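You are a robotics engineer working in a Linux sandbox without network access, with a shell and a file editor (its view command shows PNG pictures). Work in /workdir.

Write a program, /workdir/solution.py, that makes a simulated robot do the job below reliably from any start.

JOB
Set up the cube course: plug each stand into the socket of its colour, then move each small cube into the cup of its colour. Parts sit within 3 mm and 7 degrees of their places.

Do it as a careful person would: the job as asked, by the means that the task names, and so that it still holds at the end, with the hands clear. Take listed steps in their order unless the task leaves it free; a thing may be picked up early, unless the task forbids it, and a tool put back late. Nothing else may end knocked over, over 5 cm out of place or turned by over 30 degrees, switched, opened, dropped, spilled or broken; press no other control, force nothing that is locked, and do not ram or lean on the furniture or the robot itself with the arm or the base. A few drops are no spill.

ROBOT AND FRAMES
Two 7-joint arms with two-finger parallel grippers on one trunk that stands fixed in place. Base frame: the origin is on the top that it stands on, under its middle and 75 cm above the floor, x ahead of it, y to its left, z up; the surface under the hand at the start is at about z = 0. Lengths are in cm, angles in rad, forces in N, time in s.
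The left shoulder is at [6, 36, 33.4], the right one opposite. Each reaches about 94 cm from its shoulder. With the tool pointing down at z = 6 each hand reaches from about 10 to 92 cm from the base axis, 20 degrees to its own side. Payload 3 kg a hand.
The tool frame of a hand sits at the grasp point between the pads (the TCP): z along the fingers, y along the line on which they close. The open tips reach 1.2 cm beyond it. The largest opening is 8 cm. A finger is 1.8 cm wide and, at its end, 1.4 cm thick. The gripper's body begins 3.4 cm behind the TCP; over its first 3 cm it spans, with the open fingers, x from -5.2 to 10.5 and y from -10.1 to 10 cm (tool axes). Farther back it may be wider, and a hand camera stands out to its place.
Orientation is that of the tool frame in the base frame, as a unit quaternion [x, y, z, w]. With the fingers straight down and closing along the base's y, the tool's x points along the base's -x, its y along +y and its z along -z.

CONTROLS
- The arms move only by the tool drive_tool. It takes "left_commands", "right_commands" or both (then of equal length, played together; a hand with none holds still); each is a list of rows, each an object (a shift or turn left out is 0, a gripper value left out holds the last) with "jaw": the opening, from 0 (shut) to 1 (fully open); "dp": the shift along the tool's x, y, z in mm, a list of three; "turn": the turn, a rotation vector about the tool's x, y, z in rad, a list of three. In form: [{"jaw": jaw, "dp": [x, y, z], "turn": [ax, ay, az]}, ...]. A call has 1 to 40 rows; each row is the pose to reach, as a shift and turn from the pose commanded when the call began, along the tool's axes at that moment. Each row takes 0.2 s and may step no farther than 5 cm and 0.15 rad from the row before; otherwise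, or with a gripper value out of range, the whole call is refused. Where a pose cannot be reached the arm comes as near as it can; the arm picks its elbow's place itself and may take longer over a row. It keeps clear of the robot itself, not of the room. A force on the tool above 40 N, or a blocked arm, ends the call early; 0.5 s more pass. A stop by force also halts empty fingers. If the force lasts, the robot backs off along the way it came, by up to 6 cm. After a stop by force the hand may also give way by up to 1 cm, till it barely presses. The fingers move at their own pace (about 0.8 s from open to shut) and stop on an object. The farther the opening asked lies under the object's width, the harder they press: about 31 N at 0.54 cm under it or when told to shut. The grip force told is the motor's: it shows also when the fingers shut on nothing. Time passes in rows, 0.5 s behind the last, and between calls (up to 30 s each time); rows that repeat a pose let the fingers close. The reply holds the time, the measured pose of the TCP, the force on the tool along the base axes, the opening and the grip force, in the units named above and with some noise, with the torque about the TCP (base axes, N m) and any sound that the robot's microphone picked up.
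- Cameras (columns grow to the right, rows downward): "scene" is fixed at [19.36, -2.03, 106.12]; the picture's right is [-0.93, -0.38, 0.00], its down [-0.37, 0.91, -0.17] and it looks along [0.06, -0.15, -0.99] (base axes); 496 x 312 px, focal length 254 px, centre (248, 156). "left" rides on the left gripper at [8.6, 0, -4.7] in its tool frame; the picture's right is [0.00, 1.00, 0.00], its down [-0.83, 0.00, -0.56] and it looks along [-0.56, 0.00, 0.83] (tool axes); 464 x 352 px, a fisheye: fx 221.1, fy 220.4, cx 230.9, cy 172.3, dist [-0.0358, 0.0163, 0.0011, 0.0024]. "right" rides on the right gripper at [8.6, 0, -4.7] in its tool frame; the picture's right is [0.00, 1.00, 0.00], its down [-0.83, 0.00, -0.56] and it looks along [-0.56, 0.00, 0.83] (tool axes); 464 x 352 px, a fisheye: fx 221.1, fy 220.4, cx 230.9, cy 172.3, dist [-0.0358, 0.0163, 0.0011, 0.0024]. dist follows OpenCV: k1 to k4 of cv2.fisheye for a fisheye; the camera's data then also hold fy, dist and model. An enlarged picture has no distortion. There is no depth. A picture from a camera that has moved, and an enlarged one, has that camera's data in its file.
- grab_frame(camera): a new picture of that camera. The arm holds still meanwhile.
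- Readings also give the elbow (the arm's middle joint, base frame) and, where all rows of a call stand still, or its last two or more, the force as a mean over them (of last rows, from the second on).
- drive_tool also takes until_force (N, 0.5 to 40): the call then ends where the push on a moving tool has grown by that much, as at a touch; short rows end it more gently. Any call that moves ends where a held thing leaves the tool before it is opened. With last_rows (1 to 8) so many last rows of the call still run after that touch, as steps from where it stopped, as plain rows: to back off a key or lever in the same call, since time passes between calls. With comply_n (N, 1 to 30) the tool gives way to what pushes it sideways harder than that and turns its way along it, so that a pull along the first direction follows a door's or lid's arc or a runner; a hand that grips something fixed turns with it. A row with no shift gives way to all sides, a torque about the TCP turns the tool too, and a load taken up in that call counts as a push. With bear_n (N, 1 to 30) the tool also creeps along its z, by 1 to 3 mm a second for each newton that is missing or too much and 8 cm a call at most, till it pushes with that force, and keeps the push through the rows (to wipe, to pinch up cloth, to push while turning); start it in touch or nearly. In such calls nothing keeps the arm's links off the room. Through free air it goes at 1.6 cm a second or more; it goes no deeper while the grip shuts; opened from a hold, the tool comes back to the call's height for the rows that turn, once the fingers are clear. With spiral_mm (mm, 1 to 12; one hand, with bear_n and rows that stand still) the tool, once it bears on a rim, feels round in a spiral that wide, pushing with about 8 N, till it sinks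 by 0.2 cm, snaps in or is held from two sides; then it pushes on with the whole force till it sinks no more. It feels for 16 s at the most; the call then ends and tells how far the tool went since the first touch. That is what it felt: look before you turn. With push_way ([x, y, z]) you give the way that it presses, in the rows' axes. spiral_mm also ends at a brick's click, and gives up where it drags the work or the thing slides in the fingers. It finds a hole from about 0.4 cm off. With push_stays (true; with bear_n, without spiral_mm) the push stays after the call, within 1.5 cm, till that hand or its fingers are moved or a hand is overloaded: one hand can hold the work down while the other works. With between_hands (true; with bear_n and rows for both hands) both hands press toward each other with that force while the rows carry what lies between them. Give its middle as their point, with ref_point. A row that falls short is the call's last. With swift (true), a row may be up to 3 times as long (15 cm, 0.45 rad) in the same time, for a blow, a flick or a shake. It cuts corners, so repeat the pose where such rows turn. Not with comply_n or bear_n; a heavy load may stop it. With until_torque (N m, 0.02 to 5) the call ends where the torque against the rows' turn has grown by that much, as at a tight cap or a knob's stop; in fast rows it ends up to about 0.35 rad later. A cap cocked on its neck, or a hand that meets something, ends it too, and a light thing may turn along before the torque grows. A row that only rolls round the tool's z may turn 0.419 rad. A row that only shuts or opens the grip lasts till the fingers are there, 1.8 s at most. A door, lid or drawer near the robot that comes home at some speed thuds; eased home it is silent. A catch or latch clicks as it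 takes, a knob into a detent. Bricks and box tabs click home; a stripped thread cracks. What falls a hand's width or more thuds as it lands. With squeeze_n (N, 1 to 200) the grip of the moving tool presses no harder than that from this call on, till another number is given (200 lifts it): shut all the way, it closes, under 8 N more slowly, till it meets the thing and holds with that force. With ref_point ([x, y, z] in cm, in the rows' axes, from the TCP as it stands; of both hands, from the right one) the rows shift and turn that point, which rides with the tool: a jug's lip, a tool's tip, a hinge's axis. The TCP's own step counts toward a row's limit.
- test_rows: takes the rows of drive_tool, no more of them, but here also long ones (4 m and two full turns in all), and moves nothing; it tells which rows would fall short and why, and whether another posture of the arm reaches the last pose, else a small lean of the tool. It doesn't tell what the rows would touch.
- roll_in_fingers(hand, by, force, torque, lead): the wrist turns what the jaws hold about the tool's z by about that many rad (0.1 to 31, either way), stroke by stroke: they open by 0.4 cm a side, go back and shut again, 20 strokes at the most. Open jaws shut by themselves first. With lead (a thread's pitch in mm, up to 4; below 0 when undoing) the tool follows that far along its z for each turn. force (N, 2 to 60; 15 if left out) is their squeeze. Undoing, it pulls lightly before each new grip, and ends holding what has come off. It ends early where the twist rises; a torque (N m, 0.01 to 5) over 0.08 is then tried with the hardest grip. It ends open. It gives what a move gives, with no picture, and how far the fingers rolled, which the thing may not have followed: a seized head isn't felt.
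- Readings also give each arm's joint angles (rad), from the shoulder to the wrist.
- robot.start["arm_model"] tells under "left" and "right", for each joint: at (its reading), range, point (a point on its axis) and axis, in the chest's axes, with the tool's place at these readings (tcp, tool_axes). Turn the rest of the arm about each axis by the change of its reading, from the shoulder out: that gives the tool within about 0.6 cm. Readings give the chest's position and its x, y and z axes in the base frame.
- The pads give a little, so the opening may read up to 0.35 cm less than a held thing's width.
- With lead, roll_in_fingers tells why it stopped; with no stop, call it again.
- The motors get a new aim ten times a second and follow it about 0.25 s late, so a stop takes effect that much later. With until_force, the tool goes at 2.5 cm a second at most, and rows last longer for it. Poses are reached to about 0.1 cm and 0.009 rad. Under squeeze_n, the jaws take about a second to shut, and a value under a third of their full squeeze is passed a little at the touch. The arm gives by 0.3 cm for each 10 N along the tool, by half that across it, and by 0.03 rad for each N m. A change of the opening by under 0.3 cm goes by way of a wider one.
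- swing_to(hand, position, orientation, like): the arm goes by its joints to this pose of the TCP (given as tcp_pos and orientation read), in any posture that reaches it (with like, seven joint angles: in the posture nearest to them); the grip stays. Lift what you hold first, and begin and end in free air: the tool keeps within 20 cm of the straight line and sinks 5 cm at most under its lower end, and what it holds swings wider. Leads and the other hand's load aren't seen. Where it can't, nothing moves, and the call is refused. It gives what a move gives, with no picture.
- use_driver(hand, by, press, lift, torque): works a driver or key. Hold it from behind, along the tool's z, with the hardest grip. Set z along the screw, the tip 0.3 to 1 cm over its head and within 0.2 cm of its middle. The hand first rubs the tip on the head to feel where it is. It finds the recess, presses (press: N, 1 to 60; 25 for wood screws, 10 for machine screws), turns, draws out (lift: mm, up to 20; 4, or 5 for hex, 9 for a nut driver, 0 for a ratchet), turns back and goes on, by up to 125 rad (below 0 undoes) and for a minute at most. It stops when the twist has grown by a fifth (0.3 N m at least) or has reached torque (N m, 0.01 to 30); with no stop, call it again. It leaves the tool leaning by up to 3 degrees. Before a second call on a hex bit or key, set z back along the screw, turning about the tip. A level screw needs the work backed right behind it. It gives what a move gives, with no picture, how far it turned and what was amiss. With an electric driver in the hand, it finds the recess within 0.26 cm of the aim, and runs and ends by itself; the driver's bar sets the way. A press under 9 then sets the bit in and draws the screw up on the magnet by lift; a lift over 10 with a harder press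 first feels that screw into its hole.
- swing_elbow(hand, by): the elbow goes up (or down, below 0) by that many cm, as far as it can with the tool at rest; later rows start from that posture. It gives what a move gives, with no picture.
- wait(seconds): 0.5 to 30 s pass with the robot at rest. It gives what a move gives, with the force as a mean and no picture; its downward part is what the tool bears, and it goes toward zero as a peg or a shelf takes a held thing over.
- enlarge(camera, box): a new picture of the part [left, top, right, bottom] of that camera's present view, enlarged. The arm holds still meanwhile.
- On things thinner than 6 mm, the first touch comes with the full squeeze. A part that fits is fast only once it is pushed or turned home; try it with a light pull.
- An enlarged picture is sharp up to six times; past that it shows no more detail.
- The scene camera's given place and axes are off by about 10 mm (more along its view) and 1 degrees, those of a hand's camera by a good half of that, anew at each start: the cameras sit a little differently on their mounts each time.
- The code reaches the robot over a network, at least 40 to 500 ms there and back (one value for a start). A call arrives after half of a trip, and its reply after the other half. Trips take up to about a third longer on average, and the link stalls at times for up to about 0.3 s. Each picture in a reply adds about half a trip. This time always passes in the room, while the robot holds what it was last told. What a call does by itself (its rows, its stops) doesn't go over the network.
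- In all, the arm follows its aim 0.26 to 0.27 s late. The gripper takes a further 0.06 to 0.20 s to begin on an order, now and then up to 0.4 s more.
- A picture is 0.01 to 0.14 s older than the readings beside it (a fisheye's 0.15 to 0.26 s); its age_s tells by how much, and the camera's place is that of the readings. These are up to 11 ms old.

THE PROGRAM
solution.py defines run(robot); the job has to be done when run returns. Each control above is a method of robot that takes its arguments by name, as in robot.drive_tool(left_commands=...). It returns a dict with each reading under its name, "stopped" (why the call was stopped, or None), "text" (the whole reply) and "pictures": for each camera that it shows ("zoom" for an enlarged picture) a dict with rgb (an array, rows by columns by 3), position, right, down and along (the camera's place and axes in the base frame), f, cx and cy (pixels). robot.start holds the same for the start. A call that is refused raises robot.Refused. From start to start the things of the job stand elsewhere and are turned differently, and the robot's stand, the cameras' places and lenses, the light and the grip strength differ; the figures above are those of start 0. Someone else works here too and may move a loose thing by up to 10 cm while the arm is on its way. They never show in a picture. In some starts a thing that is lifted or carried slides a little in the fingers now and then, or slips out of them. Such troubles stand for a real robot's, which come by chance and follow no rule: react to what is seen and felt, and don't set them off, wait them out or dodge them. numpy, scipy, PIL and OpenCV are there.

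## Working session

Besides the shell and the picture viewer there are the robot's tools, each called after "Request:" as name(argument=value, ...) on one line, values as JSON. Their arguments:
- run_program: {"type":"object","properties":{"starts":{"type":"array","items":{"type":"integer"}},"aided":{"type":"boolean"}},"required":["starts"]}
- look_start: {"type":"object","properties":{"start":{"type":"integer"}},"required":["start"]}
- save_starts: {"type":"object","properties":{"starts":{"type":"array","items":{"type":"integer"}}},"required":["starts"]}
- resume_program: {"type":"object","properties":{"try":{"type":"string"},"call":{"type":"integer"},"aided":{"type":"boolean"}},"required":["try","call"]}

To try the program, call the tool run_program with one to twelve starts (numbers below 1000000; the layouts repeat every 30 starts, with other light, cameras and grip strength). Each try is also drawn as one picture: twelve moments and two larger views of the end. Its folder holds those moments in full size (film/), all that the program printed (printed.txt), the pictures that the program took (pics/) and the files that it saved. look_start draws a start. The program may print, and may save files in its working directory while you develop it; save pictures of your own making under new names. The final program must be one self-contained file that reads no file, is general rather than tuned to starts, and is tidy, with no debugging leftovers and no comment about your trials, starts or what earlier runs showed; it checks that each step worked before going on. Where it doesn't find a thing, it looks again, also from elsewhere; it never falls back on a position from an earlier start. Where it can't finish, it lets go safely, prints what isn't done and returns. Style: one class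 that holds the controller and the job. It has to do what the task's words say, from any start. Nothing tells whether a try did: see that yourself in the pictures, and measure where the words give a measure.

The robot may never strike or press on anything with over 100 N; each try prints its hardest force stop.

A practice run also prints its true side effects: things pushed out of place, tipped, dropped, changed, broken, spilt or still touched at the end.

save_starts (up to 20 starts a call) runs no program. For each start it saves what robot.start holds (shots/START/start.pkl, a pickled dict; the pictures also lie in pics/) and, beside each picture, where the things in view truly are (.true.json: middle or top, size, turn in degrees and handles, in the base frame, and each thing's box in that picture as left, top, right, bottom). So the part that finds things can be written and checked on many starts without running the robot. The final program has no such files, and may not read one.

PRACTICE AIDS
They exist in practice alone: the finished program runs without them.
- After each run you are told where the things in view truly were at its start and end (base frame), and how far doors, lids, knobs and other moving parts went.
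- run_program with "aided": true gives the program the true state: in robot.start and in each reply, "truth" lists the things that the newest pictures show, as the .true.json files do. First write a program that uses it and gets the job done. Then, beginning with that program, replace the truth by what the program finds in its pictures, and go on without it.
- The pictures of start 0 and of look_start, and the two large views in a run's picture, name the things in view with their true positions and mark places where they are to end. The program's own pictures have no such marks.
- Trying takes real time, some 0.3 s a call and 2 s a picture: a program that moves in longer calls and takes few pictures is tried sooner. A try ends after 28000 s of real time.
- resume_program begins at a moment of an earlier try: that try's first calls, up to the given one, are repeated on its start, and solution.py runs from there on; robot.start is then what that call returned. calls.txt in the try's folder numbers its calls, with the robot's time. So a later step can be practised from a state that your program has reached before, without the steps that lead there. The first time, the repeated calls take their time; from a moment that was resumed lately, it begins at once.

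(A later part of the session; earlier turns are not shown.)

```bash
cd /workdir && sed -n 301,600p p3_job.py; cat dbg.py; cat lg.sh
```

```text
        views.sort(key=lambda view: view[0] != self.hand)
        if name in self.last_seen:
            views[:0] = [(self.hand, self.last_seen[name][:2, 3], 30, twist) for twist in (0, 80, -80)]
        for hand, (x, y), distance, twist in views:
            self.use(hand)
            self.examine(np.array([x, y, 0]), distance, twist)
            self.identify()
            if name in self.things:
                return
        self.vain_searches[name] += 1
        raise RuntimeError(f"{label(name)} was not found")

    # ------------------------------------------------------------------ planning

    def homes(self, name):
        """The poses in which a thing is where it belongs."""
        base = base_of(name)
        if base != PLATE:
            position = (0, 0, CUBE - CUP_DEPTH)
        elif name in CUBES:
            position = (*PLACES["white"], WHITE_CUP_TOP + CUBE - CUP_DEPTH)
        else:
            position = (*PLACES[name[0]], PLATE_TOP + height_of(name))
        home = levelled(self.things[base]) @ frame(position)
        return [home @ spin(angle) for angle in range(0, 360, period_of(name))]

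    def home_near(self, name, distance, angle):
        if name not in self.things or base_of(name) not in self.things or name == self.held:
            return None
        return next((home for home in self.homes(name) if is_near(self.things[name], home, distance, angle)), None)

    def is_home(self, name):
        """Only a look from close by sets a thing's pose exactly to its home."""
        return self.home_near(name, 0.01, 0.1) is not None

    def in_the_way(self, name):
        """Another thing that lies where this one belongs."""
        boxes, home = load_boxes(name, np.eye(4)), self.homes(name)[0]
        return next((other for other, pose in self.things.items()
                     if other not in (name, PLATE) and other[0] != name[0]
                     and box_distance(boxes, home, apply(pose, SHAPES[other].cloud)) < 0.3), None)

    def is_out_of_reach(self, hand, tool):
        return any(np.linalg.norm((tool - pose)[:3, 3] * (1, 1, 0.05)) < 0.5 and gap(tool, pose)[1] < 4
                   for pose in self.out_of_reach[hand])

    def placings(self, hand, name, grip, targets):
        """The ways to put down a gripped thing at one of the (cost, pose) targets. Where the hand can't
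        go low enough, a cube may be let go once it is inside the rim of its cup."""
        for (cost, target), drop in itertools.product(targets, (0.0, 0.4, 0.8) if name in CUBES else (0.0,)):
            place = raised(target, drop) @ np.linalg.inv(grip)
            yield Record(cost=cost + 4 * drop + strain(hand, place), hand=hand, name=name, grip=grip,
                         target=target, drop=drop, place=place)

    def plans(self, name, targets):
        """The ways to take a thing and put it down at one of the targets, the best first."""
        pose, cloud, options, known = self.things[name], self.cloud(name), [], {}
        own = apply(pose, SHAPES[name].cloud)
        for hand, (cost, grip) in itertools.product(ARMS, grips(name, pose)):
            pick = pose @ np.linalg.inv(grip)
            cost += strain(hand, pick) + 1.5 * (hand != self.hand)
            cost += sum(4 for other in self.failed_grasps if is_near(pick, other, 2, 45))
            if cost < np.inf and box_distance(HAND_BODY, pick, own) > 0.3:
                for option in self.placings(hand, name, grip, targets):
                    option.cost, option.pick = option.cost + cost, pick
                    options.append(option)

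        def cost_at(tool, play):
            key = (*tool.round(2).flat, play)
            if key not in known:
                known[key] = crowding(clearance(tool, width_of(name) + play, cloud))
            return known[key]

        def extra_cost(option):
            cost = cost_at(option.pick, WIDE_PLAY)
            return cost + cost_at(option.place, NARROW_PLAY) if cost < np.inf else cost

        return cheapest(options, extra_cost)

    def choose(self, plans):
        """The first plan that its arm can carry out; that arm is made the working one."""
        for plan in itertools.islice(plans, 300):
            if self.is_out_of_reach(plan.hand, plan.pick) or self.is_out_of_reach(plan.hand, plan.place):
                continue
            self.use(plan.hand)
            over_pick, over_place = raised(plan.pick, HOVER), raised(plan.place, HOVER)
            going = self.route(self.tool(), over_pick) + [plan.pick]
            carrying = [over_pick] + self.route(over_pick, over_place, plan.name, plan.grip) + [plan.place]
            if self.reaches(going + carrying):
                return plan
            self.out_of_reach[plan.hand].append(plan.place if self.reaches(going) else plan.pick)
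        return None

    def resting_places(self, name):
        """(cost, pose) for bare places within reach of both arms where a thing can stand to be taken anew."""
        spots = []
        for twist in (0, 60, -60):
            view = None if spots else self.examine(HANDOVER, 36, twist)
            spots += [spot for spot in (bare_spots(view, HANDOVER) if view else [])
                      if all(28 < np.linalg.norm((spot - arm.shoulder)[:2]) < 74 for arm in ARMS.values())]
        rotations = [(0, turn("z", yaw_of(self.things[PLATE])))]
        if name in self.things and name != self.held and tilt_of(self.things[name]) > 50:
            rotations.append((15, self.things[name][:3, :3]))
        return [(cost + 0.3 * index, frame(spot) @ on_bench(name, turn("z", yaw) @ rotation))
                for index, spot in enumerate(spots[:4]) for cost, rotation in rotations for yaw in range(0, 360, 90)]

    # ------------------------------------------------------------------ handling

    def pick(self, plan):
        """Takes a thing; returns False if it turns out not to lie as the plan has it."""
        name, opening = plan.name, width_of(plan.name) + WIDE_PLAY
        if not self.travel(raised(plan.pick, HOVER), opening):
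            return False
        self.look_at(name)
        if name not in self.things or self.is_home(name):
            self.failed_grasps.append(plan.pick)
            return False
        pose = levelled(self.things[name])
        pick = pose @ np.linalg.inv(plan.grip)
        if not is_near(pick, plan.pick, 1.0, 8) or clearance(pick, opening, self.cloud(name)) < 0.1:
            return False
        self.drive([raised(pick, 3.0)])
        self.drive([pick], until_force=5)
        if self.tool()[2, 3] > pick[2, 3] + 0.5:
            self.failed_grasps.append(pick)
            raise RuntimeError(f"the fingers did not get down beside {label(name)}")
        self.align(pick, np.zeros(3), 0.12)
        self.set_jaws(0)
        self.held, self.grip = name, squared_up(np.linalg.inv(self.tool()) @ pose)
        self.check_hold()
        self.rise(HOVER)
        return True

    def measure_grip(self, view):
        """Finds how the held thing sits in the fingers."""
        name, tool = self.held, self.tool()
        best, best_score = None, 0.0
        for shift, sink, lean in [(0, 0, 0), *itertools.product((0, -0.8, 0.8), (0, 0.7), (0, -15, 15))]:
            start = tool @ frame((shift, 0, sink), turn("y", lean)) @ self.grip
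            pose = refine(name, start, [view], PINCHED, FAR[1:], tool[:3, :3])
            score = agreement(view, name, pose)[0] - np.dot(gap(pose, tool @ self.grip), (0.05, 0.004))
            if score > best_score:
                best, best_score = pose, score
            if best_score > 0.8:
                break
        if best_score < 0.45:
            raise RuntimeError(f"{label(name)} could not be seen in the hand")
        self.grip = np.linalg.inv(tool) @ best
        self.things[name] = view.things[name] = best

    def hover_over(self, targets):
        """Carries the held thing to above the best of the (cost, pose) targets and returns that plan."""
        name, cloud, opening = self.held, self.cloud(self.held), width_of(self.held) + NARROW_PLAY
        options = cheapest(list(self.placings(self.hand, name, self.grip, targets)),
                           lambda option: crowding(clearance(option.place, opening, cloud) + 0.15))
        for plan in itertools.islice(options, 12):
            over = raised(plan.place, HOVER)
            if self.reaches(self.route(self.tool(), over, name, self.grip) + [plan.place]) and self.travel(over):
                return plan
        raise RuntimeError(f"{label(name)} can't be put down as it is held")

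    def sighted(self, target, base, view):
        """A target on the thing base, corrected by where a picture shows that thing."""
        seen = fit(base, self.things[base], [view], FIXED)
        if agreement(view, base, seen)[0] > 0.5:
            return levelled(seen) @ np.linalg.inv(levelled(self.things[base])) @ target
        if base == PLATE:
            return target
        self.forget(base)
        raise RuntimeError(f"{label(base)} is not where it was")

    def place(self, targets, base=None):
        """Puts the held thing down at one of the (cost, pose) targets, which lie on the thing base."""
        name = self.held
        depth = 0.0 if not base else CUP_DEPTH if name in CUBES else SOCKET_TOP - PLATE_TOP
        for offset in OFFSETS:
            plan = self.hover_over(targets)
            view = self.look(self.tool()[:3, 3] - (0, 0, 2 + height_of(name) / 2), 10)
            self.measure_grip(view)
            target = self.sighted(plan.target, base, view) if base else plan.target
            place = frame((*offset, plan.drop)) @ target @ np.linalg.inv(self.grip)
            if is_near(place, plan.place, 0.5, 4):
                if self.lower(place, depth, plan.drop):
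                    self.release(target)
                    return
                self.rise(3.0)
        raise RuntimeError(f"{label(name)} did not go into its place")

    def lower(self, place, depth, drop):
        """Lowers the held thing by feel into a hollow of some depth, to drop above its floor."""
        over = raised(place, depth - drop + 0.45)
        self.drive([raised(over, 1.2)])
        if not self.drive([over], until_force=5):
            return not depth
        self.align(over, apply(self.grip, np.array([0, 0, -height_of(self.held)])), 0.05)
        if drop:
            return self.drive([raised(place, -0.1)], until_force=3)
        self.drive([raised(place, -0.3 if depth else -0.8)], until_force=12 if depth else 3)
        return not depth or self.tool()[2, 3] - place[2, 3] < depth - 0.55

    def release(self, pose):
        name, self.held = self.held, None
        roomy = clearance(self.tool(), width_of(name) + WIDE_PLAY, self.cloud(name)) > 0.3
        self.set_jaws(width_of(name) + (WIDE_PLAY if roomy else NARROW_PLAY))
        self.things[name], self.sightings[name] = raised(pose, 0.02), []
        self.rise(HOVER)
        self.look_at(name)

    def put_aside(self, name):
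        """Takes a thing to a bare place where either hand can take it anew."""
        targets = self.resting_places(name)
        plan = name in self.things and self.choose(self.plans(name, targets))
        if not plan:
            self.waits[name] += 1
            raise RuntimeError(f"there is no way to take {label(name)}")
        if self.pick(plan):
            self.place(targets)

    def move(self, name):
        """Takes a thing to its home, or else does what makes that possible."""
        if self.home_near(name, 1.5, 10) is not None or period_of(name) > 90 and tilt_of(self.things[name]) < 20:
            self.study(name)
        if name not in self.things or base_of(name) not in self.things or self.is_home(name):
            return
        targets, obstacle = [(0, home) for home in self.homes(name)], self.in_the_way(name)
        plan = None if obstacle else self.choose(self.plans(name, targets))
        if not plan:
            self.put_aside(obstacle or name)
        elif self.pick(plan):
            self.place(targets, base_of(name))

    def recover(self):
        """After a setback: sets down what is held and lifts the hand clear."""
        if self.held:
            try:
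                self.place(self.resting_places(self.held))
            except (RuntimeError, self.robot.Refused):
                if self.held:
                    self.drive([raised(self.tool(), 1 - self.tool()[2, 3])], until_force=3)
                    self.release(self.tool() @ self.grip)
        else:
            self.set_jaws(max(self.opening(), CUP + WIDE_PLAY))
            self.rise(max(15 - self.tool()[2, 3], 1))

    # ------------------------------------------------------------------ the steps in their order

    def undone(self):
        return [name for name in STANDS + CUBES if not self.is_home(name)]

    def next_thing(self):
        """All stands come before any cube. A lying stand needs the most room, so it goes first;
        a thing that is hemmed in or keeps failing waits for the others."""
        undone = self.undone()
        due = [name for name in undone if name in STANDS] or undone
        return min((name for name in due if name in self.things and self.attempts[name] < ATTEMPTS), default=None,
                   key=lambda name: (self.waits[name] + self.attempts[name] // 4, tilt_of(self.things[name]) < 20))

    def find_all(self):
        for name in STANDS + CUBES:
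            for _ in range(SEARCHES):
                if name not in self.things and self.vain_searches[name] < SEARCHES:
                    self.attempt(self.search, name)

    def attempt(self, step, *arguments):
        """Runs a step and returns whether it worked."""
        try:
            step(*arguments)
            return True
        except (RuntimeError, self.robot.Refused) as setback:
            print(f"Setback: {setback}.")
            if step != self.recover:
                self.attempt(self.recover)
            return False

    def inspect(self):
        """Looks at the whole course from two sides."""
        for twist in (-45, 45):
            middle = self.things[PLATE][:3, 3] + (0, 0, 6)
            if self.face(middle, 30, twist, 10):
                self.take_in(self.look(middle, 17))
        self.identify()

    def work(self):
        if any(self.attempt(self.survey) for _ in range(3)):
            self.find_all()
            while name := self.next_thing():
                self.attempts[name] += 1
                self.attempt(self.move, name)
                if not self.undone():
                    self.attempt(self.inspect)
                self.find_all()
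        self.attempt(self.withdraw, ARMS[self.hand].ready)
        for name in self.undone():
            print(f"Not done: {label(name)} is not in its place.")


def run(robot):
    CubeCourse(robot).work()


# ======== DEV WRAPPER ========
import pickle, time, traceback, os
np.set_printoptions(precision=2, suppress=True, linewidth=200)
_LOG = open('log.txt', 'w'); _S = Record(depth=0, n=0, views=[], job=None, t0=time.time(), calls=0)
def _log(*a): print(' ' * _S.depth + ' '.join(str(x) for x in a), file=_LOG, flush=True)
def _p(p): return '%s y%.1f t%.1f' % (p[:3, 3], yaw_of(p) if tilt_of(p) < 90 else yaw_of(p[:3, :3] @ DOWN), min(tilt_of(p), 180 - tilt_of(p)))
def _f(x):
    if isinstance(x, np.ndarray): return _p(x) if x.shape == (4, 4) else str(x) if x.size < 8 else 'arr'
    if isinstance(x, tuple) and x and isinstance(x[0], str): return x[0][0] + x[1][0]
    if isinstance(x, Record):
        if hasattr(x, 'place'): return 'plan(%s c%.1f drop%.2f grip%s pick %s place %s)' % (x.hand, x.cost, x.drop, x.grip[:3, 3], _p(x.pick) if hasattr(x, 'pick') else '-', _p(x.place))
        return 'view%s' % getattr(x, 'n', '')
    if isinstance(x, list): return '[%d]' % len(x)
    if isinstance(x, float): return '%.2f' % x
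    return str(x)[:30]
class _Robot:
    def __init__(s, r): s.r, s.start, s.Refused = r, r.start, r.Refused
    def __getattr__(s, k):
        def call(**kw):
            out = getattr(s.r, k)(**kw); _S.calls += 1; h = _S.job.hand
            if k == 'test_rows':
                if 'short' in out['text']: _log('#%d test:' % _S.calls, out['text'][:230].replace('\n', ' '))
            elif k != 'enlarge':
                T = frame(out[h + '_tcp_pos'], Rotation.from_quat(out[h + '_orientation']).as_matrix())
                _log('#%d %s t%.0f' % (_S.calls, k[:5], out['t']), {a: b for a, b in kw.items() if 'command' not in a and k == 'drive_tool'} or '', _p(T), 'F', out[h + '_contact_force'], 'w', out[h + '_grip_width'], 'j3 %.2f' % out[h + '_joint angles'][2], 'STOP ' + str(out['stopped'])[:90] if out['stopped'] else '', 'SOUND ' + out['text'][out['text'].find('sound'):][:60] if 'sound' in out['text'] else '')
            else: _S.pic = out['pictures']['zoom']; _S.truth = out.get('truth')
            return out
        return call
def _wrap(name):
    fn = getattr(CubeCourse, name)
    def w(self, *a, **k):
        _log('>' + name, *map(_f, a)); _S.depth += 1
        try: r = fn(self, *a, **k)
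        except Exception as e: _log('!!', repr(e)); raise
        finally: _S.depth -= 1
        if r is not None and r is not True: _log('<' + name, _f(r))
        return r
    setattr(CubeCourse, name, w)
for _n in 'survey calibrate search move study put_aside choose pick place hover_over lower release recover inspect resting_places forget'.split(): _wrap(_n)
_look, _track, _locate, _mg = CubeCourse.look, CubeCourse.track, locate, CubeCourse.measure_grip
def look(self, point, radius):
    v = _look(self, point, radius); v.n = _S.n; _S.n += 1
    _S.views.append(dict(pic=_S.pic, nominal=v.nominal, pose=v.pose, own=v.own, before=dict(v.things), after=v.things, hand=self.hand, held=self.held, tool=self.tool(), truth=_S.truth))
    _log('#%d LOOK view%d f%.0f' % (_S.calls, v.n, v.f)); return v
def track(self, name, view, subject):
    p = self.things[name]; _track(self, name, view, subject)
    if self.things.get(name) is not p:
        q = self.things.get(name, fit(name, p, [view], SIDEWAYS, FAR[1:]))
        _log('track', _f(name), 'LOST' if name not in self.things else '' if subject else 'MOVED', _p(q), 'moved %s %.1f' % (q[:3, 3] - p[:3, 3], gap(p, q)[1]), 'score %.2f/%.2f' % agreement(view, name, q), peg_votes(view, name, q) if period_of(name) > 90 else '')
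def locate(name, views, hints=()):
    t = time.time(); e, p = _locate(name, views, hints)
    _log('locate', _f(name), [v.n for v in views], 'ev %.2f' % e, _p(p) if p is not None else None, '%.1fs' % (time.time() - t)); return e, p
def measure_grip(self, view):
    g = self.grip; _mg(self, view); n = self.held; b = base_of(n)
    seen = fit(b, self.things[b], [view], FIXED) if b in self.things else None
    _log('grip', self.grip[:3, 3], 'change', (self.grip - g)[:3, 3], np.degrees(rotvec(self.grip[:3, :3] @ g[:3, :3].T)), 'score %.2f/%.2f' % agreement(view, n, self.things[n]), peg_votes(view, n, self.things[n]) if period_of(n) > 90 else '',
         '' if seen is None else '| base %s %.2f score %.2f/%.2f' % ((seen - self.things[b])[:3, 3], gap(seen, self.things[b])[1], *agreement(view, b, seen)))
CubeCourse.look, CubeCourse.track, CubeCourse.measure_grip = look, track, measure_grip
def run(robot):
    job = _S.job = CubeCourse(_Robot(robot))
    try: job.work()
    except Exception: _log(traceback.format_exc()); print(traceback.format_exc()[-600:])
    for h, m in job.mounts.items(): _log('MOUNT', h, m[:3, 3], np.degrees(rotvec(m)))
    for n, p in job.things.items(): _log('END', _f(n), _p(p))
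    print('t %.0f real %.0f cpu %.0f views %d attempts' % (job.readings['t'], time.time() - _S.t0, time.process_time(), _S.n), list(job.attempts.values()))
    for v in _S.views: v['pic'] = {**v['pic'], 'rgb': cv2.imencode('.png', v['pic']['rgb'])[1]}
    pickle.dump(_S.views, open('views.pkl', 'wb'))
#!/bin/sh
# digest of a run's log: only the unusual
for r in "$@"; do d=$(ls -d /workdir/runs/*$r | tail -1); echo "== $d"; python - $d <<'PY'
import sys,re
cur=''
for l in open(sys.argv[1]+'/log.txt'):
    t=l.strip()
    if t.startswith('>move'): cur=t.split()[1]
    show=any(k in t for k in ('!!','LOST','MOVED','>put_aside','>study wc','>study bs','>search','<pick False','<lower False','SOUND','Traceback','Error','<choose None'))
    m=re.search(r'score (\d\.\d\d)',t)
    if m and min([float(a) for a,b in re.findall(r'score (\d\.\d\d)/(\d\.\d\d)',t) if float(b)>0]+[1])<0.7: show=True
    if 'STOP' in t and 'as much as was asked' not in t: show=True
    if t.startswith('grip'):
        n=[float(x) for x in re.findall(r'-?\d+\.\d*',t.split('change')[1].split('score')[0])]
        show|=max(map(abs,n[:3]))>0.25 or max(map(abs,n[3:]))>3
    if t.startswith('locate') and float(t.split('ev ')[1].split()[0])<0.4: show=True
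    if t.startswith('<choose plan') and float(t.split(' c')[1].split()[0])>3.5: show=True
    if show: print(cur,t[:190])
print('tests short:',sum('test:' in l for l in open(sys.argv[1]+'/log.txt')))
PY
done
```

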